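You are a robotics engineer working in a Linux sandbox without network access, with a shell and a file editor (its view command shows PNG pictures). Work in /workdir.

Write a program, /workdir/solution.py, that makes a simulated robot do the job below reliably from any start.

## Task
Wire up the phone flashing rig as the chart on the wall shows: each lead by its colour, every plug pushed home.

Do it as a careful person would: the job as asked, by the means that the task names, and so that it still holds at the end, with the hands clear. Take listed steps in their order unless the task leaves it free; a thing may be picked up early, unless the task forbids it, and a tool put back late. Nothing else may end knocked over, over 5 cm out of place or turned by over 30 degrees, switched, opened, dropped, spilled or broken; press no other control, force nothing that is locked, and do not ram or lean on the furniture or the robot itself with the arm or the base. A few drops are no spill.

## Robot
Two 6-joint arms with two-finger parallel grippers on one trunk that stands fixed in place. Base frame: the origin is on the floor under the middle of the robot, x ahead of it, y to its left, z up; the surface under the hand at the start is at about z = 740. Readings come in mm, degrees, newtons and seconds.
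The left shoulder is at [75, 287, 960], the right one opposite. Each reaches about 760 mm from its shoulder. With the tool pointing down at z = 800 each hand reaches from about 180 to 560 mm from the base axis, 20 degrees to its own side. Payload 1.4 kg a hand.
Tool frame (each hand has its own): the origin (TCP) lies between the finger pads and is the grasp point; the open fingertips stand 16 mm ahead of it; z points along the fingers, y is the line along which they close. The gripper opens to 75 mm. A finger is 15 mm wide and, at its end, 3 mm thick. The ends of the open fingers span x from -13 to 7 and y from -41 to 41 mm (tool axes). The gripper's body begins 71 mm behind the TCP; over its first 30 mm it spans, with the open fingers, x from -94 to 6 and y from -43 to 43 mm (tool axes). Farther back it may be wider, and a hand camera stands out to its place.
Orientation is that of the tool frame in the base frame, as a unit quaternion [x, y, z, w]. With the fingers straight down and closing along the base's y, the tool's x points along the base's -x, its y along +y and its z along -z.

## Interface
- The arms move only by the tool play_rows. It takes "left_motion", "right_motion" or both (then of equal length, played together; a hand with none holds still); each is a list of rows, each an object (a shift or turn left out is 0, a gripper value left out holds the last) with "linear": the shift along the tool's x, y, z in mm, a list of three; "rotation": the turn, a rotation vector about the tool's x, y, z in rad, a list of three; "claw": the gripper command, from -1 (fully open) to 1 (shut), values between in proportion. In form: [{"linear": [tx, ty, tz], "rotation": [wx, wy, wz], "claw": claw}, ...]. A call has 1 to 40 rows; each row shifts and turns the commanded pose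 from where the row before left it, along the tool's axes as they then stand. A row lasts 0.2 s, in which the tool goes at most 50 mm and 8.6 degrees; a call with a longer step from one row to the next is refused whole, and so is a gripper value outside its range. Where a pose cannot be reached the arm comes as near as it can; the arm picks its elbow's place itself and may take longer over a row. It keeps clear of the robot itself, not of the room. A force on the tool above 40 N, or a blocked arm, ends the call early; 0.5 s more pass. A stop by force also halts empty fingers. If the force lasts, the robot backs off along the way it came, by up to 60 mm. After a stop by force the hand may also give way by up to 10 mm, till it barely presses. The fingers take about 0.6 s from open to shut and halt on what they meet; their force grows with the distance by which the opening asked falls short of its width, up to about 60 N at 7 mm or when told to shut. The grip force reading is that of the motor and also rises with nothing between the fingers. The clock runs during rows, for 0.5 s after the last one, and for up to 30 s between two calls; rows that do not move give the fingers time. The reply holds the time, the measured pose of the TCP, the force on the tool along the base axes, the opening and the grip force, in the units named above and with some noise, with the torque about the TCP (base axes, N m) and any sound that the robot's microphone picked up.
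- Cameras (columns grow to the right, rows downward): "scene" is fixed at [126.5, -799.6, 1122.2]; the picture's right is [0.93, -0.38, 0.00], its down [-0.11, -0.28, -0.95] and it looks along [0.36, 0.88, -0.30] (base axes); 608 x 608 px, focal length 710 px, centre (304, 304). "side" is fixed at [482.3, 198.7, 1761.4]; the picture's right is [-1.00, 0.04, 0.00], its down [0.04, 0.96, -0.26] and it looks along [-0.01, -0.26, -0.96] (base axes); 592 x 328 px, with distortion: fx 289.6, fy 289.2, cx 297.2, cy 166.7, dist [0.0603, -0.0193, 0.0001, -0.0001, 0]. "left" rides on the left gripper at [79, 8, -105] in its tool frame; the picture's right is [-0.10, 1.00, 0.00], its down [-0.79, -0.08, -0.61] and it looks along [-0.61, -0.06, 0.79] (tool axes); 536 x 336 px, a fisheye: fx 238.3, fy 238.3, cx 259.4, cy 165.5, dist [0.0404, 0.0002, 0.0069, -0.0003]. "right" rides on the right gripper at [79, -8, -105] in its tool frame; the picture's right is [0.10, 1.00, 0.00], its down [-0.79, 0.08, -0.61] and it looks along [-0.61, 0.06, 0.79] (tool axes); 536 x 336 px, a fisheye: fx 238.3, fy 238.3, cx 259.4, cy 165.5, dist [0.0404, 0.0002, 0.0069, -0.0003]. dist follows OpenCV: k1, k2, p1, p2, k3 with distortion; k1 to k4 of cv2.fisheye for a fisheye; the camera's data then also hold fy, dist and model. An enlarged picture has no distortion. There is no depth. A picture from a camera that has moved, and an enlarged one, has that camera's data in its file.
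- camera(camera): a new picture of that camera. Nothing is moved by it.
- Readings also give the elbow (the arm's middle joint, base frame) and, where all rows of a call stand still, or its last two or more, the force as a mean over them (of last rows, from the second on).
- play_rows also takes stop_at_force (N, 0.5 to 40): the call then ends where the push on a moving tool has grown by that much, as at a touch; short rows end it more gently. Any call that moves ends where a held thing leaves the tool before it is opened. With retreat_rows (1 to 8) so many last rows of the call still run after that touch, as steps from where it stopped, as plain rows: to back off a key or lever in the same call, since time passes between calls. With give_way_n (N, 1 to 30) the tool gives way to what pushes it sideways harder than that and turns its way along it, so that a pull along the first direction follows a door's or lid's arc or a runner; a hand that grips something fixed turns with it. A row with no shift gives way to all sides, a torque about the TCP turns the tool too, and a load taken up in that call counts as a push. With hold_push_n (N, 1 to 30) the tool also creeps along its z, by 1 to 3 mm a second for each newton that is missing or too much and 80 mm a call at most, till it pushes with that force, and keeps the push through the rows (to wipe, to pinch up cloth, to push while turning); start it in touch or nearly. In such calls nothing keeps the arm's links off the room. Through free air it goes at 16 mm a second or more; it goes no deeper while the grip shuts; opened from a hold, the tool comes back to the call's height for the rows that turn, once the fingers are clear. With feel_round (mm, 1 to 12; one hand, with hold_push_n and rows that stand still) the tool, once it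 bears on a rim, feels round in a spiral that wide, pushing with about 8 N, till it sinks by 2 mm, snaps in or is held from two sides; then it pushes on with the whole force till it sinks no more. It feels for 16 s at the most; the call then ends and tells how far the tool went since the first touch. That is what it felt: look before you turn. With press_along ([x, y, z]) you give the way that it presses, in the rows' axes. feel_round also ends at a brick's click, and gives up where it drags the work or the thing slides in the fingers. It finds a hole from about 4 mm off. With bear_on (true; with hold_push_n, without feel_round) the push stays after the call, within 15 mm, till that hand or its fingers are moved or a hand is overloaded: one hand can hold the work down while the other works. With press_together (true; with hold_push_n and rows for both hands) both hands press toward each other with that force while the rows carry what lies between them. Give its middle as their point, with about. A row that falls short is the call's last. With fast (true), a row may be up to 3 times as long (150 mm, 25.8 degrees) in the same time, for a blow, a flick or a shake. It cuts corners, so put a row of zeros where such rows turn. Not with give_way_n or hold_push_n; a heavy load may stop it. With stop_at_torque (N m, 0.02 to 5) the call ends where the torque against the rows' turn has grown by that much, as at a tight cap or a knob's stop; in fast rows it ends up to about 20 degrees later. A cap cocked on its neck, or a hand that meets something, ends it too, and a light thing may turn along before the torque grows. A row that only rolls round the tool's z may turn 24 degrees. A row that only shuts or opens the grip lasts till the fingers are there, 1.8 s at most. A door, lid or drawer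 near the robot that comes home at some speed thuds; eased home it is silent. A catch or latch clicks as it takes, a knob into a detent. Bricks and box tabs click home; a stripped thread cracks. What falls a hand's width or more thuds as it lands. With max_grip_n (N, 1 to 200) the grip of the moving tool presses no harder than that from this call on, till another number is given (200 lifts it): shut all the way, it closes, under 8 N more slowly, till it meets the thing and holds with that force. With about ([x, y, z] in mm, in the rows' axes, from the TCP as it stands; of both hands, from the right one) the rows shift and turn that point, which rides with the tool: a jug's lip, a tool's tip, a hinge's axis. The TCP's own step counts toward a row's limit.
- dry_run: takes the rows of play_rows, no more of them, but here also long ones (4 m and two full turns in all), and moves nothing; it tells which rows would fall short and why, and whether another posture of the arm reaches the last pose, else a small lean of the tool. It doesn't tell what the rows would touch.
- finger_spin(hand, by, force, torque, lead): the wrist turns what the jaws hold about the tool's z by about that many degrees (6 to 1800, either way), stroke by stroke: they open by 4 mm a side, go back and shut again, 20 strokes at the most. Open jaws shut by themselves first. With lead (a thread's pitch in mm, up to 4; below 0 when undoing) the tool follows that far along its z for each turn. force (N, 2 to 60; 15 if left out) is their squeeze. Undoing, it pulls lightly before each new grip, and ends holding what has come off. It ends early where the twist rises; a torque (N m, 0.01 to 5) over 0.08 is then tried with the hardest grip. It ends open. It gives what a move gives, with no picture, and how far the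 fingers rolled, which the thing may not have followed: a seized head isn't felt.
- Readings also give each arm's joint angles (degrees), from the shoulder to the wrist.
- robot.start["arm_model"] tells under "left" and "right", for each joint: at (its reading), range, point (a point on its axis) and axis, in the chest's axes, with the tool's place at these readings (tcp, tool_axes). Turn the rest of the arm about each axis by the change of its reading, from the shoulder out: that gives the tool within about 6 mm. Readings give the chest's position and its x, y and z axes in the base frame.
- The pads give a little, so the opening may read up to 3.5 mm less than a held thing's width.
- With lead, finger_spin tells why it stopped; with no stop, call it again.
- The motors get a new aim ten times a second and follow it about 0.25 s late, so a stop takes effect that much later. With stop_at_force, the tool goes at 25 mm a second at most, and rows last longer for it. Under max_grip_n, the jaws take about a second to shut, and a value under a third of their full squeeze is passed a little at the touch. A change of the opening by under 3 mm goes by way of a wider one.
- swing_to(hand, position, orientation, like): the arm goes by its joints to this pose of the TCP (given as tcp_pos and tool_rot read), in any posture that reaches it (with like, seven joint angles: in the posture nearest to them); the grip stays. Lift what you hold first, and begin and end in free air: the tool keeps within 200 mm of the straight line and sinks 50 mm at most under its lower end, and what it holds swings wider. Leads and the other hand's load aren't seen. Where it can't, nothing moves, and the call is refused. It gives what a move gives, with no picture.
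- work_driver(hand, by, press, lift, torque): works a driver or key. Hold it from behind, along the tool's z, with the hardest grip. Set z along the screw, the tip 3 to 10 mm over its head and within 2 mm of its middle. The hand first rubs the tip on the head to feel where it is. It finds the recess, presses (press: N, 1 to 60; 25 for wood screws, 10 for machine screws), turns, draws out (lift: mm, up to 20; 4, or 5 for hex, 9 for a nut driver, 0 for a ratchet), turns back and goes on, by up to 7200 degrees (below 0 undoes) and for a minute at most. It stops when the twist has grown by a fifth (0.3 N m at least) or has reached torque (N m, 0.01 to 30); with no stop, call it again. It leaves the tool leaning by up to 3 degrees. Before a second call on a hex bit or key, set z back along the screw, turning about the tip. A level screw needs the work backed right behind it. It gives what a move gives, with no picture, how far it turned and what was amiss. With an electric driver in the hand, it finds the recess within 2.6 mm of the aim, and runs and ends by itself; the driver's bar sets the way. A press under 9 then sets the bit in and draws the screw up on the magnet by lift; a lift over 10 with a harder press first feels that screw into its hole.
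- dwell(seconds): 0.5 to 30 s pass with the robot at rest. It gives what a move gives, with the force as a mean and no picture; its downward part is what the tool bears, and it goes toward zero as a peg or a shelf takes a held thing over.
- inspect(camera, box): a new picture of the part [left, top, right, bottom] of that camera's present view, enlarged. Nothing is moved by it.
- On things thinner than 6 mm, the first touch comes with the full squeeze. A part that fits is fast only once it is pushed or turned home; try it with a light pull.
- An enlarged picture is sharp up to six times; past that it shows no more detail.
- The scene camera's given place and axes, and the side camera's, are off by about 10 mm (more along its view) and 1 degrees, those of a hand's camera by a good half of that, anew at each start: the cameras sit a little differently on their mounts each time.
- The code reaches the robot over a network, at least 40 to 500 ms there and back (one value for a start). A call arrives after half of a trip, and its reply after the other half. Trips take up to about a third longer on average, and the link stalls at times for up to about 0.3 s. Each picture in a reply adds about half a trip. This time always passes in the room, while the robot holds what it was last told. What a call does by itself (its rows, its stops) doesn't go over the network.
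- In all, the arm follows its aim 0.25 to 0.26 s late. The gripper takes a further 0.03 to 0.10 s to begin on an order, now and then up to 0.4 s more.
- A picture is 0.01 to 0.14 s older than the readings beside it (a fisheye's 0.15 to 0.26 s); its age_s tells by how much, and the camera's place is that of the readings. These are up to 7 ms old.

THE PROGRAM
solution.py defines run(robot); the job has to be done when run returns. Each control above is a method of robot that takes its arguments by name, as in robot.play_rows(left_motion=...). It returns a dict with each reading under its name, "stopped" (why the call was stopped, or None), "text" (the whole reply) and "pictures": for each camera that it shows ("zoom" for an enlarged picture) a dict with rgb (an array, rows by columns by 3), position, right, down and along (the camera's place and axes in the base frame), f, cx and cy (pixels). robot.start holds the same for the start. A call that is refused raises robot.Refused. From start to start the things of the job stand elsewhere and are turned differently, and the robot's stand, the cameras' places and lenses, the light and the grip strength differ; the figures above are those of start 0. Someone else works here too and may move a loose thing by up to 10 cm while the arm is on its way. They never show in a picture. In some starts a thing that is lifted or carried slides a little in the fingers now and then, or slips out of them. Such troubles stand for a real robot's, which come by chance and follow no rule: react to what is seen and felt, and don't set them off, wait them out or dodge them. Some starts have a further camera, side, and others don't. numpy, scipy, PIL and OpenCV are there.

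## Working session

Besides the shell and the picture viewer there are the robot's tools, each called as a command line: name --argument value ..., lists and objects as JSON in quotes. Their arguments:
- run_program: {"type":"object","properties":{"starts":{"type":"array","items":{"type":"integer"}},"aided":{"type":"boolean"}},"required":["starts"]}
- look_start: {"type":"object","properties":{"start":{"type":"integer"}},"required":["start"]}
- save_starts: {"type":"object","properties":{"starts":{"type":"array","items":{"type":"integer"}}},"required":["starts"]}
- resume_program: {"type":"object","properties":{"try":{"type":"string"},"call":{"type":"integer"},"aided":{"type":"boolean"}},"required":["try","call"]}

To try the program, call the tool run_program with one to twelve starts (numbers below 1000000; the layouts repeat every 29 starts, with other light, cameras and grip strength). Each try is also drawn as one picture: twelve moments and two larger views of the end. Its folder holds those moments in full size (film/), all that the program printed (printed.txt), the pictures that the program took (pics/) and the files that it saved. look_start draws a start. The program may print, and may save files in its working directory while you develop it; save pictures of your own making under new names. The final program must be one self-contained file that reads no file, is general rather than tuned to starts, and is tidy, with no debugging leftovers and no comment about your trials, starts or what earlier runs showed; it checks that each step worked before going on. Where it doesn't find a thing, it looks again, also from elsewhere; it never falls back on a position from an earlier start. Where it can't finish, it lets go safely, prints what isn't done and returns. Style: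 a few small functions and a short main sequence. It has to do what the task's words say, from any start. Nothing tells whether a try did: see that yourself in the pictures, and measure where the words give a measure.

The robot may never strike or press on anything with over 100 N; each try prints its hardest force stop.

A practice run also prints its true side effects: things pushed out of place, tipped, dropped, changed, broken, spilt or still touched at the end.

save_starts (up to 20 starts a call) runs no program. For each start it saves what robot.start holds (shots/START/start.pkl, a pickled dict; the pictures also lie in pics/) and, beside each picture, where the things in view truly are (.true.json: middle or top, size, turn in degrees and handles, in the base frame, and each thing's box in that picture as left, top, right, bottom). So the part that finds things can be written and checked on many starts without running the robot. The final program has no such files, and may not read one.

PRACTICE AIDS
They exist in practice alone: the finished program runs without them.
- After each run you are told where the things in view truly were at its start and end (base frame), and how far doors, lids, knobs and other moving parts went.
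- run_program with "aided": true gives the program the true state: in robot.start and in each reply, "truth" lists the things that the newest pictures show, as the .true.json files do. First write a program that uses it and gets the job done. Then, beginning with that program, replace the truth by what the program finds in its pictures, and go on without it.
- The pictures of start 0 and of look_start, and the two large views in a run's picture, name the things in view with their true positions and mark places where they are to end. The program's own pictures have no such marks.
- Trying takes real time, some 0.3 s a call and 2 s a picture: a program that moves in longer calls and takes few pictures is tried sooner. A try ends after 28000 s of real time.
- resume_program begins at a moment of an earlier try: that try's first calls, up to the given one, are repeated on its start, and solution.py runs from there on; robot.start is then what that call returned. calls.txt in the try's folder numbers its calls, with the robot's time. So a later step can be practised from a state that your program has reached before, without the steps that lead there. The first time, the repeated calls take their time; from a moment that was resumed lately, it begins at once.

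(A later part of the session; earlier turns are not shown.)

run_program --starts '[211,212,213,214,215,216,217,218,219,220,221,222]'

```text
start 211: the program ran to its end; ended at 1418 s after 816 calls; force stops 0; side effects: none; picture: runs/037_start211/film.png
truly, at the start (base frame, mm): red lead middle [458.0, 149.0, 742.0]; red plug middle [472.0, 396.0, 745.0], turned -3.0 degrees; red plug middle [444.0, -97.0, 745.0], turned 177.0 degrees; orange lead middle [377.0, -66.0, 742.0]; orange plug middle [379.0, 181.0, 745.0], turned 0.0 degrees; orange plug middle [379.0, -313.0, 745.0], turned 180.0 degrees; white lead middle [395.0, 34.0, 742.0]; white plug middle [398.0, 281.0, 745.0], turned -1.0 degrees; white plug middle [390.0, -210.0, 744.0], turned 179.0 degrees; green lead middle [286.0, -9.0, 742.0]; green plug middle [240.0, 231.0, 744.0], turned 11.0 degrees; green plug middle [333.0, -252.0, 745.0], turned -169.0 degrees; bench supply middle [557.0, 90.0, 795.0], turned -91.0 degrees; current meter middle [560.0, 259.0, 788.0], turned -92.0 degrees; phone cradle middle [548.0, -83.0, 776.0], turned -90.0 degrees; flashing unit middle [541.0, -256.0, 783.0], turned -96.0 degrees
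truly, at the end (base frame, mm): red lead middle [367.0, 195.0, 756.0]; red plug middle [496.0, 290.0, 776.0], turned -90.0 degrees; red plug middle [473.0, 127.0, 776.0], turned -91.0 degrees; orange lead middle [368.0, 83.0, 759.0]; orange plug middle [496.0, 226.0, 777.0], turned -90.0 degrees; orange plug middle [463.0, -48.0, 766.0], turned -88.0 degrees; white lead middle [358.0, -80.0, 756.0]; white plug middle [471.0, 56.0, 776.0], turned -94.0 degrees; white plug middle [469.0, -214.0, 776.0], turned -96.0 degrees; green lead middle [355.0, -149.0, 764.0]; green plug middle [462.0, -103.0, 803.0], turned -94.0 degrees; green plug middle [463.0, -281.0, 776.0], turned -96.0 degrees; current meter middle [570.0, 258.0, 788.0], turned -90.0 degrees; flashing unit middle [541.0, -256.0, 783.0], turned -96.0 degrees; bench supply middle [557.0, 90.0, 795.0], turned -91.0 degrees; phone cradle middle [548.0, -83.0, 776.0], turned -90.0 degrees
cradle PHONE: the fingers did not shut on the plug as they should
All four leads are plugged in as the chart shows.

start 212: the program ran to its end; ended at 1102 s after 790 calls; force stops 0; side effects: none; picture: runs/037_start212/film.png
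truly, at the start (base frame, mm): red lead middle [492.0, 192.0, 742.0]; red plug middle [494.0, 439.0, 745.0], turned 0.0 degrees; red plug middle [490.0, -55.0, 745.0], turned 180.0 degrees; orange lead middle [450.0, 166.0, 742.0]; orange plug middle [456.0, 413.0, 745.0], turned -1.0 degrees; orange plug middle [448.0, -81.0, 745.0], turned 179.0 degrees; white lead middle [470.0, 20.0, 742.0]; white plug middle [468.0, 267.0, 745.0], turned 0.0 degrees; white plug middle [470.0, -225.0, 744.0], turned -180.0 degrees; green lead middle [371.0, 135.0, 742.0]; green plug middle [369.0, 380.0, 744.0], turned 0.0 degrees; green plug middle [372.0, -112.0, 745.0], turned -180.0 degrees; bench supply middle [609.0, 185.0, 795.0], turned -90.0 degrees; current meter middle [594.0, 374.0, 788.0], turned -73.0 degrees; phone cradle middle [599.0, 4.0, 776.0], turned -92.0 degrees
truly, at the end (base frame, mm): red lead middle [416.0, 251.0, 757.0]; red plug middle [514.0, 382.0, 776.0], turned -73.0 degrees; red plug middle [525.0, 222.0, 777.0], turned -90.0 degrees; orange lead middle [413.0, 166.0, 757.0]; orange plug middle [533.0, 321.0, 776.0], turned -73.0 degrees; orange plug middle [515.0, 44.0, 767.0], turned -95.0 degrees; white lead middle [411.0, 9.0, 756.0]; white plug middle [524.0, 150.0, 777.0], turned -92.0 degrees; white plug middle [517.0, -126.0, 775.0], turned -82.0 degrees; green lead middle [396.0, -117.0, 769.0]; green plug middle [512.0, -18.0, 803.0], turned 96.0 degrees; green plug middle [524.0, -193.0, 777.0], turned -83.0 degrees; current meter middle [594.0, 373.0, 788.0], turned -73.0 degrees; bench supply middle [610.0, 185.0, 795.0], turned -90.0 degrees; flashing unit middle [596.0, -152.0, 782.0], turned -85.0 degrees
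All four leads are plugged in as the chart shows.

start 213: the program ran to its end; ended at 2087 s after 1453 calls; force stops 0; side effects: none; picture: runs/037_start213/film.png
truly, at the start (base frame, mm): red lead middle [414.0, 244.0, 742.0]; red plug middle [384.0, 482.0, 745.0], turned 0.0 degrees; red plug middle [438.0, 7.0, 745.0], turned 169.0 degrees; orange lead middle [340.0, 172.0, 742.0]; orange plug middle [309.0, 417.0, 745.0], turned 9.0 degrees; orange plug middle [371.0, -72.0, 745.0], turned -173.0 degrees; white lead middle [394.0, 97.0, 744.0]; white plug middle [426.0, 341.0, 745.0], turned -7.0 degrees; white plug middle [377.0, -145.0, 744.0], turned 178.0 degrees; green lead middle [384.0, 20.0, 743.0]; green plug middle [286.0, 242.0, 744.0], turned 30.0 degrees; green plug middle [434.0, -214.0, 745.0], turned 172.0 degrees; bench supply middle [551.0, 184.0, 795.0], turned -89.0 degrees; current meter middle [554.0, 337.0, 788.0], turned -86.0 degrees; flashing unit middle [532.0, -162.0, 783.0], turned -90.0 degrees; phone cradle middle [546.0, 5.0, 776.0], turned -91.0 degrees
truly, at the end (base frame, mm): red lead middle [387.0, 234.0, 762.0]; red plug middle [478.0, 364.0, 776.0], turned -86.0 degrees; red plug middle [465.0, 218.0, 777.0], turned -90.0 degrees; orange lead middle [362.0, 159.0, 753.0]; orange plug middle [482.0, 300.0, 776.0], turned -85.0 degrees; orange plug middle [463.0, 43.0, 766.0], turned -92.0 degrees; white lead middle [357.0, -2.0, 762.0]; white plug middle [467.0, 146.0, 776.0], turned -89.0 degrees; white plug middle [467.0, -137.0, 775.0], turned -83.0 degrees; green lead middle [309.0, -94.0, 763.0]; green plug middle [460.0, -15.0, 802.0], turned 90.0 degrees; green plug middle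 [388.0, -226.0, 748.0], turned 71.0 degrees; current meter middle [555.0, 337.0, 788.0], turned -86.0 degrees; bench supply middle [551.0, 184.0, 795.0], turned -89.0 degrees; flashing unit middle [546.0, -163.0, 782.0], turned -84.0 degrees
flasher DATA: its plug was not found
flasher DATA: its plug was not found
flasher DATA: the fingers did not shut on the plug as they should
flasher DATA: the fingers did not shut on the plug as they should
flasher DATA: the fingers did not shut on the plug as they should
flasher DATA: the fingers did not shut on the plug as they should
flasher DATA: the fingers did not shut on the plug as they should
flasher DATA: the fingers did not shut on the plug as they should
Not done: green lead to flasher DATA.

start 214: the program ran to its end; ended at 916 s after 647 calls; force stops 0; side effects: none; picture: runs/037_start214/film.png
truly, at the start (base frame, mm): red lead middle [496.0, 3.0, 742.0]; red plug middle [487.0, 250.0, 745.0], turned 2.0 degrees; red plug middle [505.0, -243.0, 745.0], turned -178.0 degrees; orange lead middle [440.0, -76.0, 743.0]; orange plug middle [452.0, 169.0, 745.0], turned -2.0 degrees; orange plug middle [431.0, -321.0, 745.0], turned -177.0 degrees; white lead middle [403.0, -114.0, 743.0]; white plug middle [332.0, 123.0, 745.0], turned 13.0 degrees; white plug middle [473.0, -348.0, 744.0], turned -167.0 degrees; green lead middle [353.0, -42.0, 742.0]; green plug middle [379.0, 201.0, 744.0], turned -5.0 degrees; green plug middle [329.0, -288.0, 745.0], turned 174.0 degrees; current meter middle [595.0, 135.0, 788.0], turned -88.0 degrees; bench supply middle [604.0, -19.0, 795.0], turned -88.0 degrees
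truly, at the end (base frame, mm): red lead middle [409.0, 50.0, 757.0]; red plug middle [520.0, 163.0, 776.0], turned -88.0 degrees; red plug middle [518.0, 14.0, 776.0], turned -87.0 degrees; orange lead middle [409.0, -30.0, 755.0]; orange plug middle [522.0, 100.0, 776.0], turned -91.0 degrees; orange plug middle [524.0, -155.0, 766.0], turned -89.0 degrees; white lead middle [410.0, -192.0, 755.0]; white plug middle [520.0, -58.0, 775.0], turned -85.0 degrees; white plug middle [532.0, -310.0, 775.0], turned -91.0 degrees; green lead middle [405.0, -299.0, 770.0]; green plug middle [523.0, -212.0, 803.0], turned 90.0 degrees; green plug middle [532.0, -378.0, 776.0], turned -91.0 degrees; flashing unit middle [608.0, -346.0, 782.0], turned -91.0 degrees; phone cradle middle [609.0, -190.0, 776.0], turned -90.0 degrees; current meter middle [595.0, 134.0, 787.0], turned -87.0 degrees
All four leads are plugged in as the chart shows.

start 215: the program ran to its end; ended at 983 s after 741 calls; force stops 0; side effects: none; picture: runs/037_start215/film.png
truly, at the start (base frame, mm): red lead middle [447.0, 67.0, 743.0]; red plug middle [430.0, 311.0, 746.0], turned 2.0 degrees; red plug middle [440.0, -176.0, 746.0], turned 169.0 degrees; orange lead middle [332.0, 74.0, 742.0]; orange plug middle [300.0, 318.0, 745.0], turned 8.0 degrees; orange plug middle [366.0, -171.0, 745.0], turned -172.0 degrees; white lead middle [441.0, -80.0, 743.0]; white plug middle [374.0, 154.0, 745.0], turned 27.0 degrees; white plug middle [465.0, -323.0, 744.0], turned -176.0 degrees; green lead middle [376.0, -21.0, 744.0]; green plug middle [422.0, 199.0, 744.0], turned -28.0 degrees; green plug middle [428.0, -251.0, 745.0], turned -168.0 degrees; bench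 supply middle [541.0, 88.0, 795.0], turned -93.0 degrees; current meter middle [537.0, 253.0, 788.0], turned -82.0 degrees; phone cradle middle [547.0, -99.0, 776.0], turned -90.0 degrees; flashing unit middle [556.0, -252.0, 783.0], turned -85.0 degrees
truly, at the end (base frame, mm): red lead middle [336.0, 188.0, 754.0]; red plug middle [459.0, 275.0, 776.0], turned -83.0 degrees; red plug middle [458.0, 128.0, 776.0], turned -93.0 degrees; orange lead middle [351.0, 65.0, 758.0]; orange plug middle [468.0, 211.0, 776.0], turned -80.0 degrees; orange plug middle [463.0, -62.0, 767.0], turned -90.0 degrees; white lead middle [361.0, -97.0, 760.0]; white plug middle [454.0, 56.0, 777.0], turned -94.0 degrees; white plug middle [483.0, -228.0, 776.0], turned -83.0 degrees; green lead middle [357.0, -211.0, 761.0]; green plug middle [461.0, -120.0, 802.0], turned -90.0 degrees; green plug middle [492.0, -296.0, 777.0], turned -82.0 degrees; current meter middle [537.0, 253.0, 788.0], turned -82.0 degrees; flashing unit middle [562.0, -252.0, 783.0], turned -83.0 degrees; bench supply middle [541.0, 88.0, 795.0], turned -93.0 degrees; phone cradle middle [547.0, -99.0, 776.0], turned -90.0 degrees
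All four leads are plugged in as the chart shows.

start 216: the program ran to its end; ended at 1016 s after 793 calls; force stops 0; side effects: none; picture: runs/037_start216/film.png
truly, at the start (base frame, mm): red lead middle [437.0, 159.0, 742.0]; red plug middle [428.0, 405.0, 745.0], turned 2.0 degrees; red plug middle [443.0, -88.0, 745.0], turned -178.0 degrees; orange lead middle [335.0, 177.0, 743.0]; orange plug middle [389.0, 418.0, 745.0], turned -12.0 degrees; orange plug middle [286.0, -64.0, 745.0], turned 168.0 degrees; white lead middle [422.0, 88.0, 742.0]; white plug middle [419.0, 335.0, 745.0], turned -1.0 degrees; white plug middle [426.0, -157.0, 744.0], turned -179.0 degrees; green lead middle [310.0, 106.0, 742.0]; green plug middle [323.0, 351.0, 744.0], turned -3.0 degrees; green plug middle [297.0, -140.0, 745.0], turned 177.0 degrees; bench supply middle [536.0, 183.0, 795.0], turned -93.0 degrees; current meter middle [569.0, 355.0, 788.0], turned -90.0 degrees; phone cradle middle [550.0, 19.0, 776.0], turned -82.0 degrees; flashing unit middle [554.0, -148.0, 783.0], turned -84.0 degrees
truly, at the end (base frame, mm): red lead middle [367.0, 275.0, 756.0]; red plug middle [495.0, 387.0, 776.0], turned -90.0 degrees; red plug middle [454.0, 223.0, 776.0], turned -92.0 degrees; orange lead middle [369.0, 185.0, 755.0]; orange plug middle [495.0, 323.0, 776.0], turned -90.0 degrees; orange plug middle [461.0, 44.0, 766.0], turned -84.0 degrees; white lead middle [388.0, 6.0, 775.0]; white plug middle [450.0, 151.0, 777.0], turned -93.0 degrees; white plug middle [475.0, -122.0, 776.0], turned -84.0 degrees; green lead middle [380.0, -76.0, 777.0]; green plug middle [468.0, -15.0, 803.0], turned 100.0 degrees; green plug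 middle [483.0, -189.0, 776.0], turned -86.0 degrees; current meter middle [569.0, 355.0, 788.0], turned -90.0 degrees; bench supply middle [536.0, 183.0, 795.0], turned -93.0 degrees; flashing unit middle [554.0, -148.0, 782.0], turned -84.0 degrees
All four leads are plugged in as the chart shows.

start 217: the program ran to its end; ended at 1062 s after 686 calls; force stops 0; side effects: none; picture: runs/037_start217/film.png
truly, at the start (base frame, mm): red lead middle [430.0, 215.0, 742.0]; red plug middle [426.0, 462.0, 745.0], turned 1.0 degrees; red plug middle [433.0, -31.0, 745.0], turned -179.0 degrees; orange lead middle [333.0, 129.0, 743.0]; orange plug middle [365.0, 373.0, 745.0], turned 0.0 degrees; orange plug middle [297.0, -114.0, 745.0], turned 175.0 degrees; white lead middle [370.0, 125.0, 742.0]; white plug middle [307.0, 363.0, 745.0], turned 13.0 degrees; white plug middle [431.0, -113.0, 744.0], turned -165.0 degrees; green lead middle [360.0, -42.0, 743.0]; green plug middle [305.0, 196.0, 744.0], turned 7.0 degrees; green plug middle [417.0, -281.0, 745.0], turned -169.0 degrees; bench supply middle [547.0, 190.0, 795.0], turned -92.0 degrees; current meter middle [544.0, 346.0, 788.0], turned -83.0 degrees; phone cradle middle [559.0, 8.0, 776.0], turned -91.0 degrees; flashing unit middle [563.0, -152.0, 783.0], turned -92.0 degrees
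truly, at the end (base frame, mm): red lead middle [377.0, 240.0, 759.0]; red plug middle [467.0, 369.0, 776.0], turned -82.0 degrees; red plug middle [464.0, 229.0, 776.0], turned -92.0 degrees; orange lead middle [371.0, 145.0, 753.0]; orange plug middle [475.0, 305.0, 776.0], turned -81.0 degrees; orange plug middle [475.0, 45.0, 766.0], turned -91.0 degrees; white lead middle [365.0, 8.0, 756.0]; white plug middle [461.0, 157.0, 776.0], turned -92.0 degrees; white plug middle [488.0, -117.0, 775.0], turned -90.0 degrees; green lead middle [374.0, -60.0, 759.0]; green plug middle [472.0, -13.0, 803.0], turned -89.0 degrees; green plug middle [488.0, -184.0, 776.0], turned -92.0 degrees; current meter middle [545.0, 346.0, 788.0], turned -83.0 degrees; bench supply middle [547.0, 190.0, 795.0], turned -92.0 degrees; flashing unit middle [563.0, -152.0, 783.0], turned -92.0 degrees
All four leads are plugged in as the chart shows.

start 218: the program ran to its end; ended at 936 s after 672 calls; force stops 1, the hardest at 40 N; side effects: none; picture: runs/037_start218/film.png
truly, at the start (base frame, mm): red lead middle [452.0, 119.0, 742.0]; red plug middle [465.0, 366.0, 745.0], turned -4.0 degrees; red plug middle [462.0, -126.0, 745.0], turned -169.0 degrees; orange lead middle [370.0, 51.0, 742.0]; orange plug middle [381.0, 297.0, 745.0], turned -2.0 degrees; orange plug middle [363.0, -196.0, 745.0], turned 178.0 degrees; white lead middle [427.0, -33.0, 742.0]; white plug middle [423.0, 214.0, 745.0], turned 1.0 degrees; white plug middle [430.0, -278.0, 744.0], turned -179.0 degrees; green lead middle [298.0, -1.0, 742.0]; green plug middle [315.0, 244.0, 744.0], turned -4.0 degrees; green plug middle [282.0, -247.0, 745.0], turned 176.0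 degrees; bench supply middle [550.0, 86.0, 795.0], turned -87.0 degrees; current meter middle [568.0, 245.0, 788.0], turned -88.0 degrees; phone cradle middle [549.0, -95.0, 776.0], turned -97.0 degrees; flashing unit middle [539.0, -256.0, 783.0], turned -91.0 degrees
truly, at the end (base frame, mm): red lead middle [365.0, 170.0, 757.0]; red plug middle [492.0, 274.0, 776.0], turned -88.0 degrees; red plug middle [464.0, 118.0, 776.0], turned -88.0 degrees; orange lead middle [366.0, 75.0, 758.0]; orange plug middle [495.0, 209.0, 776.0], turned -85.0 degrees; orange plug middle [469.0, -50.0, 766.0], turned -94.0 degrees; white lead middle [352.0, -88.0, 758.0]; white plug middle [467.0, 46.0, 777.0], turned -89.0 degrees; white plug middle [464.0, -220.0, 776.0], turned -91.0 degrees; green lead middle [342.0, -189.0, 762.0]; green plug middle [461.0, -107.0, 803.0], turned -93.0 degrees; green plug middle [463.0, -289.0, 776.0], turned -91.0 degrees; flashing unit middle [539.0, -256.0, 782.0], turned -91.0 degrees; current meter middle [568.0, 245.0, 788.0], turned -88.0 degrees; phone cradle middle [549.0, -94.0, 776.0], turned -97.0 degrees; bench supply middle [551.0, 86.0, 795.0], turned -87.0 degrees
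All four leads are plugged in as the chart shows.

start 219: the program ran to its end; ended at 1129 s after 728 calls; force stops 0; side effects: none; picture: runs/037_start219/film.png
truly, at the start (base frame, mm): red lead middle [428.0, 158.0, 742.0]; red plug middle [387.0, 401.0, 745.0], turned 9.0 degrees; red plug middle [463.0, -86.0, 745.0], turned -171.0 degrees; orange lead middle [363.0, 33.0, 746.0]; orange plug middle [424.0, 271.0, 745.0], turned 161.0 degrees; orange plug middle [295.0, -204.0, 745.0], turned -21.0 degrees; white lead middle [414.0, -68.0, 742.0]; white plug middle [406.0, 178.0, 745.0], turned 2.0 degrees; white plug middle [417.0, -312.0, 744.0], turned -180.0 degrees; green lead middle [327.0, 51.0, 742.0]; green plug middle [316.0, 295.0, 744.0], turned 3.0 degrees; green plug middle [340.0, -196.0, 745.0], turned -178.0 degrees; bench supply middle [559.0, 85.0, 795.0], turned -90.0 degrees; current meter middle [563.0, 241.0, 788.0], turned -90.0 degrees; phone cradle middle [559.0, -90.0, 776.0], turned -90.0 degrees; flashing unit middle [546.0, -257.0, 783.0], turned -87.0 degrees
truly, at the end (base frame, mm): red lead middle [364.0, 180.0, 756.0]; red plug middle [489.0, 273.0, 776.0], turned -90.0 degrees; red plug middle [475.0, 120.0, 776.0], turned -90.0 degrees; orange lead middle [367.0, 75.0, 759.0]; orange plug middle [489.0, 209.0, 776.0], turned 90.0 degrees; orange plug middle [474.0, -55.0, 766.0], turned 92.0 degrees; white lead middle [360.0, -90.0, 756.0]; white plug middle [474.0, 50.0, 777.0], turned -94.0 degrees; white plug middle [466.0, -227.0, 775.0], turned -85.0 degrees; green lead middle [350.0, -209.0, 768.0]; green plug middle [473.0, -113.0, 802.0], turned 93.0 degrees; green plug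 middle [469.0, -295.0, 777.0], turned -87.0 degrees; flashing unit middle [543.0, -257.0, 783.0], turned -88.0 degrees; current meter middle [564.0, 240.0, 788.0], turned -90.0 degrees; phone cradle middle [559.0, -90.0, 776.0], turned -90.0 degrees; bench supply middle [559.0, 85.0, 795.0], turned -90.0 degrees
All four leads are plugged in as the chart shows.

start 220: the program ran to its end; ended at 1076 s after 827 calls; force stops 0; side effects: none; picture: runs/037_start220/film.png
truly, at the start (base frame, mm): red lead middle [446.0, 13.0, 742.0]; red plug middle [444.0, 259.0, 745.0], turned 1.0 degrees; red plug middle [449.0, -234.0, 745.0], turned -179.0 degrees; orange lead middle [352.0, 159.0, 743.0]; orange plug middle [386.0, 401.0, 745.0], turned -9.0 degrees; orange plug middle [261.0, -61.0, 746.0], turned 131.0 degrees; white lead middle [418.0, -77.0, 742.0]; white plug middle [412.0, 169.0, 745.0], turned 1.0 degrees; white plug middle [424.0, -322.0, 744.0], turned -179.0 degrees; green lead middle [306.0, -25.0, 742.0]; green plug middle [322.0, 210.0, 744.0], turned -21.0 degrees; green plug middle [289.0, -262.0, 745.0], turned 163.0 degrees; phone cradle middle [536.0, -88.0, 776.0], turned -86.0 degrees; bench supply middle [559.0, 85.0, 795.0], turned -90.0 degrees; flashing unit middle [559.0, -253.0, 783.0], turned -93.0 degrees; current meter middle [557.0, 261.0, 788.0], turned -80.0 degrees
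truly, at the end (base frame, mm): red lead middle [355.0, 178.0, 756.0]; red plug middle [478.0, 279.0, 776.0], turned -80.0 degrees; red plug middle [474.0, 121.0, 776.0], turned -90.0 degrees; orange lead middle [365.0, 69.0, 760.0]; orange plug middle [489.0, 216.0, 776.0], turned -80.0 degrees; orange plug middle [457.0, -77.0, 766.0], turned -81.0 degrees; white lead middle [366.0, -87.0, 759.0]; white plug middle [474.0, 49.0, 776.0], turned -91.0 degrees; white plug middle [485.0, -215.0, 776.0], turned -91.0 degrees; green lead middle [352.0, -209.0, 762.0]; green plug middle [468.0, -134.0, 803.0], turned -79.0 degrees; green plug middle [482.0, -283.0, 776.0], turned -92.0 degrees; current meter middle [557.0, 261.0, 788.0], turned -79.0 degrees; flashing unit middle [559.0, -253.0, 782.0], turned -93.0 degrees; phone cradle middle [548.0, -95.0, 776.0], turned -78.0 degrees; bench supply middle [559.0, 85.0, 795.0], turned -90.0 degrees
cradle PHONE: the cradle cannot be seen
cradle PHONE: the cradle cannot be seen
All four leads are plugged in as the chart shows.

start 221: the program ran to its end; ended at 1966 s after 1408 calls; force stops 1, the hardest at 40 N; side effects: none; picture: runs/037_start221/film.png
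truly, at the start (base frame, mm): red lead middle [453.0, 117.0, 742.0]; red plug middle [452.0, 363.0, 745.0], turned 0.0 degrees; red plug middle [457.0, -129.0, 745.0], turned -180.0 degrees; orange lead middle [354.0, 61.0, 742.0]; orange plug middle [322.0, 306.0, 745.0], turned 8.0 degrees; orange plug middle [390.0, -183.0, 745.0], turned -172.0 degrees; white lead middle [438.0, -95.0, 743.0]; white plug middle [476.0, 149.0, 746.0], turned -17.0 degrees; white plug middle [418.0, -339.0, 744.0], turned 175.0 degrees; green lead middle [306.0, -97.0, 742.0]; green plug middle [305.0, 148.0, 744.0], turned 7.0 degrees; green plug middle [281.0, -342.0, 745.0], turned 173.0 degrees; bench supply middle [558.0, 85.0, 795.0], turned -90.0 degrees; current meter middle [548.0, 271.0, 788.0], turned -76.0 degrees; phone cradle middle [559.0, -90.0, 776.0], turned -90.0 degrees; flashing unit middle [550.0, -277.0, 783.0], turned -99.0 degrees
truly, at the end (base frame, mm): red lead middle [384.0, 99.0, 763.0]; red plug middle [442.0, 234.0, 776.0], turned -68.0 degrees; red plug middle [471.0, 115.0, 776.0], turned 91.0 degrees; orange lead middle [357.0, 44.0, 754.0]; orange plug middle [470.0, 175.0, 777.0], turned -66.0 degrees; orange plug middle [475.0, -55.0, 766.0], turned -89.0 degrees; white lead middle [366.0, -89.0, 754.0]; white plug middle [474.0, 43.0, 776.0], turned -89.0 degrees; white plug middle [480.0, -231.0, 776.0], turned -100.0 degrees; green lead middle [352.0, -191.0, 760.0]; green plug middle [473.0, -112.0, 802.0], turned -90.0 degrees; green plug middle [471.0, -299.0, 776.0], turned -98.0 degrees; flashing unit middle [550.0, -277.0, 783.0], turned -99.0 degrees; current meter middle [523.0, 236.0, 788.0], turned -65.0 degrees; phone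 cradle middle [559.0, -90.0, 776.0], turned -90.0 degrees; bench supply middle [557.0, 82.0, 795.0], turned -88.0 degrees
meter OUT: the left hand is held back
meter OUT: its plug was not found
meter OUT: its plug was not found
All four leads are plugged in as the chart shows.

start 222: the program ran to its end; ended at 863 s after 665 calls; force stops 0; side effects: none; picture: runs/037_start222/film.png
truly, at the start (base frame, mm): red lead middle [429.0, 150.0, 743.0]; red plug middle [428.0, 394.0, 745.0], turned -7.0 degrees; red plug middle [438.0, -95.0, 745.0], turned 177.0 degrees; orange lead middle [380.0, 123.0, 742.0]; orange plug middle [397.0, 369.0, 745.0], turned -4.0 degrees; orange plug middle [365.0, -124.0, 745.0], turned 176.0 degrees; white lead middle [434.0, 70.0, 742.0]; white plug middle [477.0, 312.0, 745.0], turned -17.0 degrees; white plug middle [420.0, -173.0, 744.0], turned 177.0 degrees; green lead middle [346.0, 52.0, 742.0]; green plug middle [362.0, 297.0, 744.0], turned -4.0 degrees; green plug middle [329.0, -194.0, 745.0], turned 176.0 degrees; bench supply middle [539.0, 83.0, 795.0], turned -88.0 degrees; phone cradle middle [554.0, -96.0, 776.0], turned -87.0 degrees; flashing unit middle [547.0, -260.0, 783.0], turned -85.0 degrees; current meter middle [569.0, 255.0, 788.0], turned -90.0 degrees
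truly, at the end (base frame, mm): red lead middle [362.0, 193.0, 754.0]; red plug middle [495.0, 287.0, 776.0], turned -90.0 degrees; red plug middle [467.0, 116.0, 776.0], turned -86.0 degrees; orange lead middle [373.0, 82.0, 758.0]; orange plug middle [495.0, 223.0, 776.0], turned -90.0 degrees; orange plug middle [468.0, -63.0, 766.0], turned -89.0 degrees; white lead middle [362.0, -112.0, 758.0]; white plug middle [473.0, 44.0, 777.0], turned -87.0 degrees; white plug middle [468.0, -233.0, 775.0], turned -82.0 degrees; green lead middle [360.0, -180.0, 765.0]; green plug middle [469.0, -122.0, 803.0], turned -85.0 degrees; green plug middle [475.0, -300.0, 776.0], turned -86.0 degrees; flashing unit middle [547.0, -260.0, 782.0], turned -85.0 degrees; current meter middle [569.0, 255.0, 788.0], turned -90.0 degrees; bench supply middle [555.0, 86.0, 795.0], turned -86.0 degrees; phone cradle middle [554.0, -96.0, 776.0], turned -87.0 degrees
All four leads are plugged in as the chart shows.
```

```bash
cd /workdir && cmp solution.py final036.py && echo same && wc -l solution.py && ls runs | tail -15 && ls runs/037_start213 && cat runs/037_start213/printed.txt | tail -40
```

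```text
same
1315 solution.py
036_start208
036_start209
036_start210
037_start211
037_start212
037_start213
037_start214
037_start215
037_start216
037_start217
037_start218
037_start219
037_start220
037_start221
037_start222
calls.txt
film
film.png
pics
printed.txt
solution.py
flasher DATA: its plug was not found
flasher DATA: its plug was not found
flasher DATA: the fingers did not shut on the plug as they should
flasher DATA: the fingers did not shut on the plug as they should
flasher DATA: the fingers did not shut on the plug as they should
flasher DATA: the fingers did not shut on the plug as they should
flasher DATA: the fingers did not shut on the plug as they should
flasher DATA: the fingers did not shut on the plug as they should
Not done: green lead to flasher DATA.
```

```bash
cd /workdir && cat tools/ends.py && cat tools/sheet.py && head -3 ends036.txt && wc -l src/*
```

```text
import sys,numpy as np
# line: start | 8 plugs x y z (IN DC OUT BATT USB POWER PHONE DATA) | meter supply cradle flasher x y turn
S=[('IN',0,33,35.5),('DC',1,37,35.5),('OUT',0,-33,35.5),('BATT',2,36.7,25.5),('USB',1,-37,35.5),('POWER',3,35,35.5),('PHONE',2,-23.8,63.3),('DATA',3,-35,35.5)]
D=[120,140,140,120]; A=[]
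for l in sys.stdin:
    st,p,b=l.split('|'); p=np.array(p.split(),float).reshape(8,3); b=np.array(b.split(),float).reshape(4,3); row=[]
    for q,(n,i,y,z) in zip(p,S):
        a=np.radians(b[i,2]+90); d=q[:2]-b[i,:2]
        row.append((-(d@(np.cos(a),np.sin(a)))-D[i]/2, d@(-np.sin(a),np.cos(a))-y, q[2]-740-z))
    A.append(row); print(st,' '.join(f'{s[0]} {r[0]:.1f}/{r[1]:+.0f}' for s,r in zip(S,row)))
print('mean',np.mean(A,0)[:,0].round(1),'sd',np.std(A,0)[:,0].round(1))
import sys,glob,cv2,numpy as np,os,re
# sheet.py run cols size t0 t1 [wide|zoom|all] [step]
run,cols,size,t0,t1=sys.argv[1],*map(int,sys.argv[2:6]); what=(sys.argv[6:]+['all'])[0]; step=int((sys.argv[7:]+[1])[0])
d='/workdir/runs/'+run.replace('_','_start')
T=[float(l.split()[1]) for l in open(d+'/calls.txt') if l.split()[3] in('inspect','camera')]
F=[f for f in sorted(glob.glob(d+'/pics/*.png')+glob.glob(d+'/pics/*.jpg'),key=lambda f:int(os.path.basename(f).split('_')[0])) if not os.path.basename(f).startswith('000')]
print(len(T),len(F)); ims=[]
for t,f in [(t,f) for t,f in zip(T,F) if t0<=t<=t1 and (what=='all' or ('zoom' in f)==(what=='zoom'))][::step]:
    im=np.uint8(255*(cv2.imread(f)[::-1,::-1]/255.)**.7)
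    if 'zoom' not in f: im=im[90:,60:476] if what=='wide' else im[:,100:436]
    im=cv2.resize(im,(size,size*246//416 if what=='wide' else size),interpolation=cv2.INTER_AREA)
    cv2.putText(im,f'{t:.0f}s',(3,14),0,.5,(255,255,0),1); ims.append(im)
while len(ims)%cols: ims.append(0*ims[0])
cv2.imwrite('/workdir/view/p.png',np.concatenate([np.concatenate(ims[i:i+cols],1) for i in range(0,len(ims),cols)]))
199|469 318 776 463 171 776 472 253 776 474 -4 767 464 99 777 466 -164 776 473 -63 803 473 -231 775|545 290 -87 549 136 -89 559 -40 -90 545 -191 -85
200|513 369 776 521 225 776 519 305 776 510 45 766 512 154 777 503 -118 776 509 -13 803 510 -184 776|591 343 -85 601 181 -96 594 10 -90 582 -145 -85
201|529 276 776 515 115 776 530 212 777 521 -48 766 517 45 776 515 -217 775 518 -106 804 521 -284 777|604 245 -89 601 82 -88 604 -86 -92 593 -245 -85
  112 src/a_head.py
   28 src/atlas.txt
  153 src/b_hand.py
  102 src/c_face.py
  108 src/d_calib.py
  198 src/e_plug.py
  112 src/f_plan.py
   76 src/g_find.py
  179 src/h_take.py
  244 src/i_insert.py
   50 src/x_main.py
   82 src/y_log.py
 1444 total
```

View /workdir/runs/037_start213/film.png

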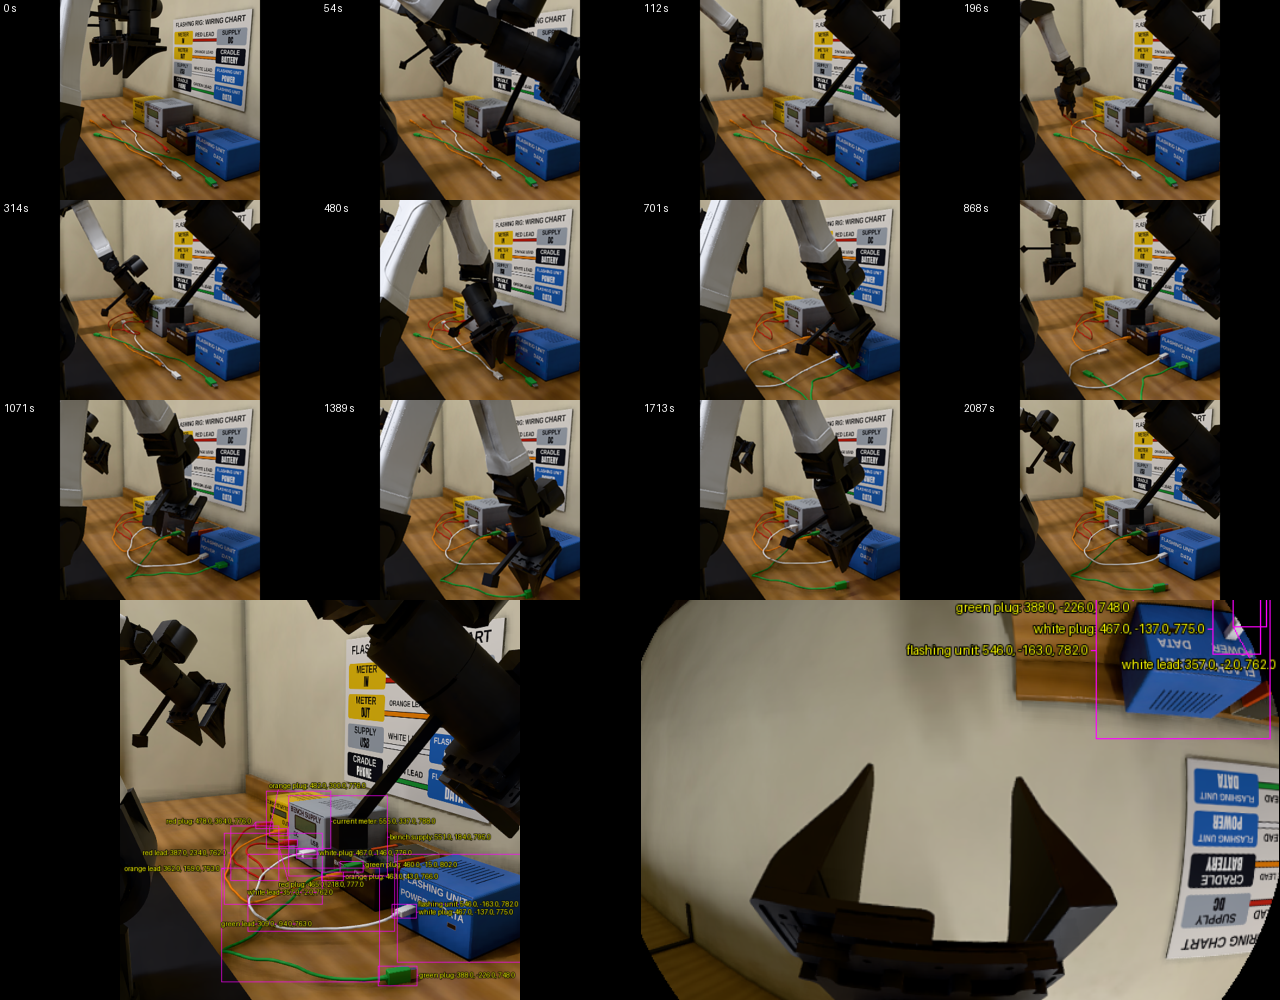

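```bash
cd /workdir && cat src/a_head.py src/b_hand.py src/x_main.py
```

```text
"""Wire up the phone flashing rig: calibrate on the boxes, then fetch each plug and push it home by sight and feel."""
import base64
import lzma
from collections import namedtuple
from itertools import islice, product

import cv2
import numpy as np
from scipy.spatial.transform import Rotation

TABLE = 740.0
CLEAR = 890.0  # a tool at this height passes over the boxes
Box = namedtuple('Box', 'width depth height ink')
BOXES = {'meter': Box(120, 120, 95, -1), 'supply': Box(140, 140, 110, -1),
         'cradle': Box(130, 140, 72, 1), 'flasher': Box(130, 120, 85, 1)}

# The print on the four front panels, 2 px a mm: 0 bare, 1 ink, 2 glass or trim.
PANELS = dict(zip(BOXES, np.frombuffer(lzma.decompress(base64.b64decode('''
@ATLAS@
''')), np.uint8).reshape(4, 184, 280)))


class Trouble(Exception):
    """A step did not work out."""


# ---------------------------------------------------------------- geometry

def pose(place=(0, 0, 0), turn=(0, 0, 0)):
    """The 4x4 pose at a place, turned by a rotation vector in degrees."""
    matrix = np.eye(4)
    matrix[:3, :3] = cv2.Rodrigues(np.radians(np.asarray(turn, float)))[0]
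    matrix[:3, 3] = place
    return matrix


def twist(matrix):
    """A pose as six numbers: its place and its rotation vector in degrees."""
    return np.r_[matrix[:3, 3], Rotation.from_matrix(matrix[:3, :3]).as_rotvec(degrees=True)]


def nudge(six):
    return pose(six[:3], six[3:6])


def inverse(matrix):
    return np.linalg.inv(matrix)


def apply(matrix, points):
    return np.asarray(points, float) @ matrix[:3, :3].T + matrix[:3, 3]


def shifted(matrix, by):
    return pose(by) @ matrix


def raised(tool, height):
    """The tool's pose so far above this one. Fingers that lean to the side are drawn up along their lean."""
    up = (0, 0, 1) - tool[2, 1] * tool[:3, 1]
    return shifted(tool, height * up / up[2])


def distance(one, other, axes=3):
    return np.linalg.norm(one[:axes, 3] - other[:axes, 3])


def heading(matrix):
    return np.degrees(np.arctan2(matrix[1, 0], matrix[0, 0]))


def upright(x, y, yaw, z=TABLE):
    return pose((x, y, z), (0, 0, yaw))


def aimed(place, yaw, tilt, lean=0):
    """The tool pointing down, tilted forward along the heading yaw and leaning to the side."""
    return pose(place, (0, 0, yaw)) @ pose(turn=(lean, 0, 0)) @ pose(turn=(0, 180 - tilt, 0))


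def settle(misses, values, doubts, rounds=12):
    """Robust least squares. The misses come in units of their expected size; the values lie near 0, within their doubts."""
    values, prior = np.array(values, float), np.diag(1 / np.asarray(doubts, float))
    for turn in range(rounds):
        miss = misses(values)
        slopes = np.transpose([(misses(values + step) - miss) / 1e-3 for step in np.eye(len(values)) * 1e-3])
        scale = max(1.5, 2 * np.median(np.abs(miss)) * (turn < rounds / 2))
        weights = 1 / np.sqrt(1 + (miss / scale) ** 2)
        values -= np.linalg.lstsq(np.r_[slopes * weights[:, None], prior], np.r_[miss * weights, prior @ values], rcond=None)[0]
    return values, misses(values)


class Picture:
    """A picture with the pose of its camera."""

    def __init__(self, data, place):
        self.data, self.rgb, self.pose = data, data['rgb'], place

    def project(self, points):
        local, data = apply(inverse(self.pose), points), self.data
        if data.get('model') == 'fisheye':
            radius = np.hypot(local[..., 0], local[..., 1]) + 1e-9
            angle = np.arctan2(radius, local[..., 2])
            scale = angle * np.polyval([*data['dist'][::-1], 1], angle ** 2) / radius
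        else:
            scale = 1 / np.maximum(local[..., 2], 1)
        return local[..., :2] * scale[..., None] * data['f'] + (data['cx'], data['cy'])

    def sample(self, points):
        """The colours seen at a grid of points in space."""
        return cv2.remap(self.rgb, self.project(points).astype(np.float32), None, cv2.INTER_LINEAR)


# ---------------------------------------------------------------- the arms

def rows_for(motion, step):
    """The rows for a straight motion given in the tool's frame, at so many mm a row."""
    shift, turn = np.split(twist(motion), 2)
    count = int(np.clip(np.ceil(max(np.linalg.norm(shift) / step, np.linalg.norm(turn) / 7)), 1, 38))
    return [{'linear': (shift @ pose(turn=turn * i / count)[:3, :3] / count).tolist(),
             'rotation': np.radians(turn / count).tolist()} for i in range(count)]


class Hand:
    """One arm with its camera. Its poses are the readings corrected by the calibration."""
    JOINTS = [0, 1, 3, 4, 5, 6]
    STIFFNESS = np.array([80, 80, 80, 10, 10, 10])  # N m a radian

    def __init__(self, robot, side):
        self.robot, self.side, self.reply = robot, side, robot.start
        self.sign = 1 if side == 'left' else -1
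        model, chest = robot.start['arm_model'][side], np.array(robot.start['chest position'])
        self.zero, self.limits, self.axes, self.pivots = (
            np.array(model[key], float)[self.JOINTS] for key in ('at', 'range', 'axis', 'point'))
        self.pivots += chest
        self.axes /= np.linalg.norm(self.axes, axis=1)[:, None]
        self.flange = pose(chest + model['tcp'], Rotation.from_matrix(np.transpose(model['tool_axes'])).as_rotvec(True))
        data = robot.start['pictures'][side]
        self.lens = data
        self.nominal_mount = inverse(self.read_pose()) @ self.given_camera(data)
        self.mount, self.offsets = self.nominal_mount, np.zeros(6)

    def reading(self, name):
        return self.reply[f'{self.side}_{name}']

    def joints(self):
        return np.array(self.reading('joint angles'))[self.JOINTS]

    def read_pose(self):
        return pose(self.reading('tcp_pos'), Rotation.from_quat(self.reading('tool_rot')).as_rotvec(True))

    @staticmethod
    def given_camera(data):
        axes = np.transpose([data['right'], data['down'], data['along']])
        return pose(data['position'], Rotation.from_matrix(axes).as_rotvec(True))

    def forward(self, joints):
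        """The tool's pose at these joint angles, and how it moves per degree of each."""
        chain, lines = np.eye(4), []
        for axis, pivot, angle in zip(self.axes, self.pivots, joints - self.zero):
            lines.append((chain[:3, :3] @ axis, apply(chain, pivot)))
            turn = pose(turn=axis * angle)
            turn[:3, 3] = pivot - turn[:3, :3] @ pivot
            chain = chain @ turn
        tool = chain @ self.flange
        axes, pivots = np.transpose(lines, (1, 0, 2))
        return tool, np.c_[np.radians(np.cross(axes, tool[:3, 3] - pivots)), axes].T

    def solve(self, goal):
        """The joint readings that bring the tool to the goal, and the degrees left to the nearest joint limit."""
        joints = np.array([0, 30, 90, 40, 90, 0.0])
        for _ in range(40):
            tool, jacobian = self.forward(joints + self.offsets)
            error = np.r_[goal[:3, 3] - tool[:3, 3], twist(goal @ inverse(tool))[3:]]
            if np.abs(error).max() < 0.01:
                return joints, min((joints - self.limits[:, 0]).min(), (self.limits[:, 1] - joints).min())
            step = np.linalg.lstsq(jacobian, error, rcond=None)[0]
            joints = joints + step * min(1, 20 / np.abs(step).max())
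        return joints, -90

    def correction(self, joints, offsets):
        return self.forward(joints + offsets)[0] @ inverse(self.forward(joints)[0])

    def pose(self):
        return self.correction(self.joints(), self.offsets) @ self.read_pose()

    def play(self, rows, **options):
        self.reply = self.robot.play_rows(**{f'{self.side}_motion': rows}, **options)
        return self.reply['stopped']

    def heard(self, sound):
        return sound in str(self.reply.get('heard'))

    def rows_to(self, goal, step):
        end = inverse(self.correction(self.solve(goal)[0], self.offsets)) @ goal
        return rows_for(inverse(self.read_pose()) @ end, step)

    def head_for(self, goal, step):
        """One straight move. It goes on slowly where something slid in the fingers, and after a first stop by force."""
        stops = []
        while stop := self.play(self.rows_to(goal, min(step, 10) if stops else step) + [{}]):
            stops.append(stop)
            if len(stops) > 8 or sum('left the tool' not in why for why in stops) > 1:
                raise Trouble(f'the {self.side} hand was stopped: {stop}')

    def move(self, goal, within=10.0, step=30.0, tries=5):
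        """Go straight to the goal, and take up what the soft joints leave over."""
        for _ in range(tries):
            self.head_for(goal, step)
            miss = twist(inverse(goal) @ self.pose())
            if max(np.linalg.norm(miss[:3]), np.linalg.norm(miss[3:])) < within:
                return
            if np.linalg.norm(self.reading('force')) > 22:
                raise Trouble(f'the {self.side} hand is held back')

    def travel(self, goal, within=10.0):
        """Go to the goal by way of a height that clears the boxes."""
        for place in (self.pose(), goal):
            if place[2, 3] < CLEAR - 15:
                self.move(shifted(place, (0, 0, CLEAR - place[2, 3])), tries=1)
        self.move(goal, within)

    def exert(self, force, point):
        """Push with this force at this point and stay in place: the command shifts by what the soft joints will give."""
        tool, jacobian = self.forward(self.joints())
        torque = np.cross(point - self.pose()[:3, 3], force) / 1000 + self.reading('torque')
        missing = np.r_[np.degrees(force + self.reading('force')) / 1000, torque]
        bent = self.forward(self.joints() + np.degrees(jacobian.T @ missing / self.STIFFNESS))[0]
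        self.play(rows_for(inverse(tool) @ bent, 6) + [{}] * 2)

    def let_up(self, point):
        """Stop pushing at this point."""
        for _ in range(4):
            if np.linalg.norm(self.reading('force')) > 3.5:
                self.exert(np.zeros(3), point)

    def margin(self, *goals):
        """The degrees by which the joints stay within their limits, and short of a stretched elbow, at these goals."""
        return min(min(margin, joints[2] - 20) for joints, margin in map(self.solve, goals))

    def grip(self, gap):
        self.play([{'claw': float(1 - gap / 37.5)}, {}, {}])

    def picture(self, data):
        picture = Picture(data, self.pose() @ self.mount)
        picture.joints, picture.tool = self.joints(), self.read_pose()
        return picture

    def look(self):
        return self.picture(self.robot.camera(camera=self.side)['pictures'][self.side])

    def box_round(self, points):
        """A square of the camera's view that takes in these points."""
        pixels = self.picture(self.lens).project(points)
        size = np.array(self.lens['rgb'].shape[1::-1])
        half = np.clip(np.ptp(pixels, axis=0).max() / 2, 40, size.min() / 2 - 1)
        middle = np.clip((pixels.min(0) + pixels.max(0)) / 2, half, size - half)
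        return np.r_[middle - half, middle + half]

    def zoom(self, points):
        return self.picture(self.enlarge(self.box_round(points)))

    def enlarge(self, box):
        return self.robot.inspect(camera=self.side, box=[int(edge) for edge in box])['pictures']['zoom']



# ---------------------------------------------------------------- the job

def free_hands(hands):
    """Open both hands and take them clear of the work."""
    for hand in hands:
        for step in (lambda: hand.grip(min(75, hand.reading('finger_gap') + 14)), lambda: rest(hand)):
            try:
                step()
            except Trouble as trouble:
                print(trouble)


def attempt(rig, step, socket, *more):
    """Do a step at a socket; if it goes wrong, let go and tell so."""
    note('=====', socket.label if step is connect else 'check ' + socket.label, rig.hands[0].robot.clock())
    try:
        step(rig, socket, *more)
        return True
    except Trouble as trouble:
        note('TROUBLE', trouble)
        print(f'{socket.label}: {trouble}')
        free_hands(rig.hands)
        return False


def wire(rig):
    """Fill the sockets, look them all over, and do again what is amiss."""
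    failures = dict.fromkeys(CHART, 0)
    for _ in range(3):
        for socket, _ in product(CHART, range(3)):
            if socket not in rig.filled and not attempt(rig, connect, socket, failures[socket]):
                failures[socket] += 1
        for socket in sorted(rig.filled, key=lambda socket: rig.place(socket)[1, 3]):
            attempt(rig, secure, socket)
        if all(map(rig.filled.get, CHART)):
            return


def run(robot):
    hands, rig = (Hand(robot, 'left'), Hand(robot, 'right')), None
    try:
        rig = Rig(hands, survey(hands))
        wire(rig)
    except (Trouble, robot.Refused) as trouble:
        print(f'Stopped: {trouble}')
    free_hands(hands)
    missing = [f'{socket.colour} lead to {socket.label}' for socket in CHART if rig is None or not rig.filled.get(socket)]
    print(f'Not done: {", ".join(missing)}.' if missing else 'All four leads are plugged in as the chart shows.')
```

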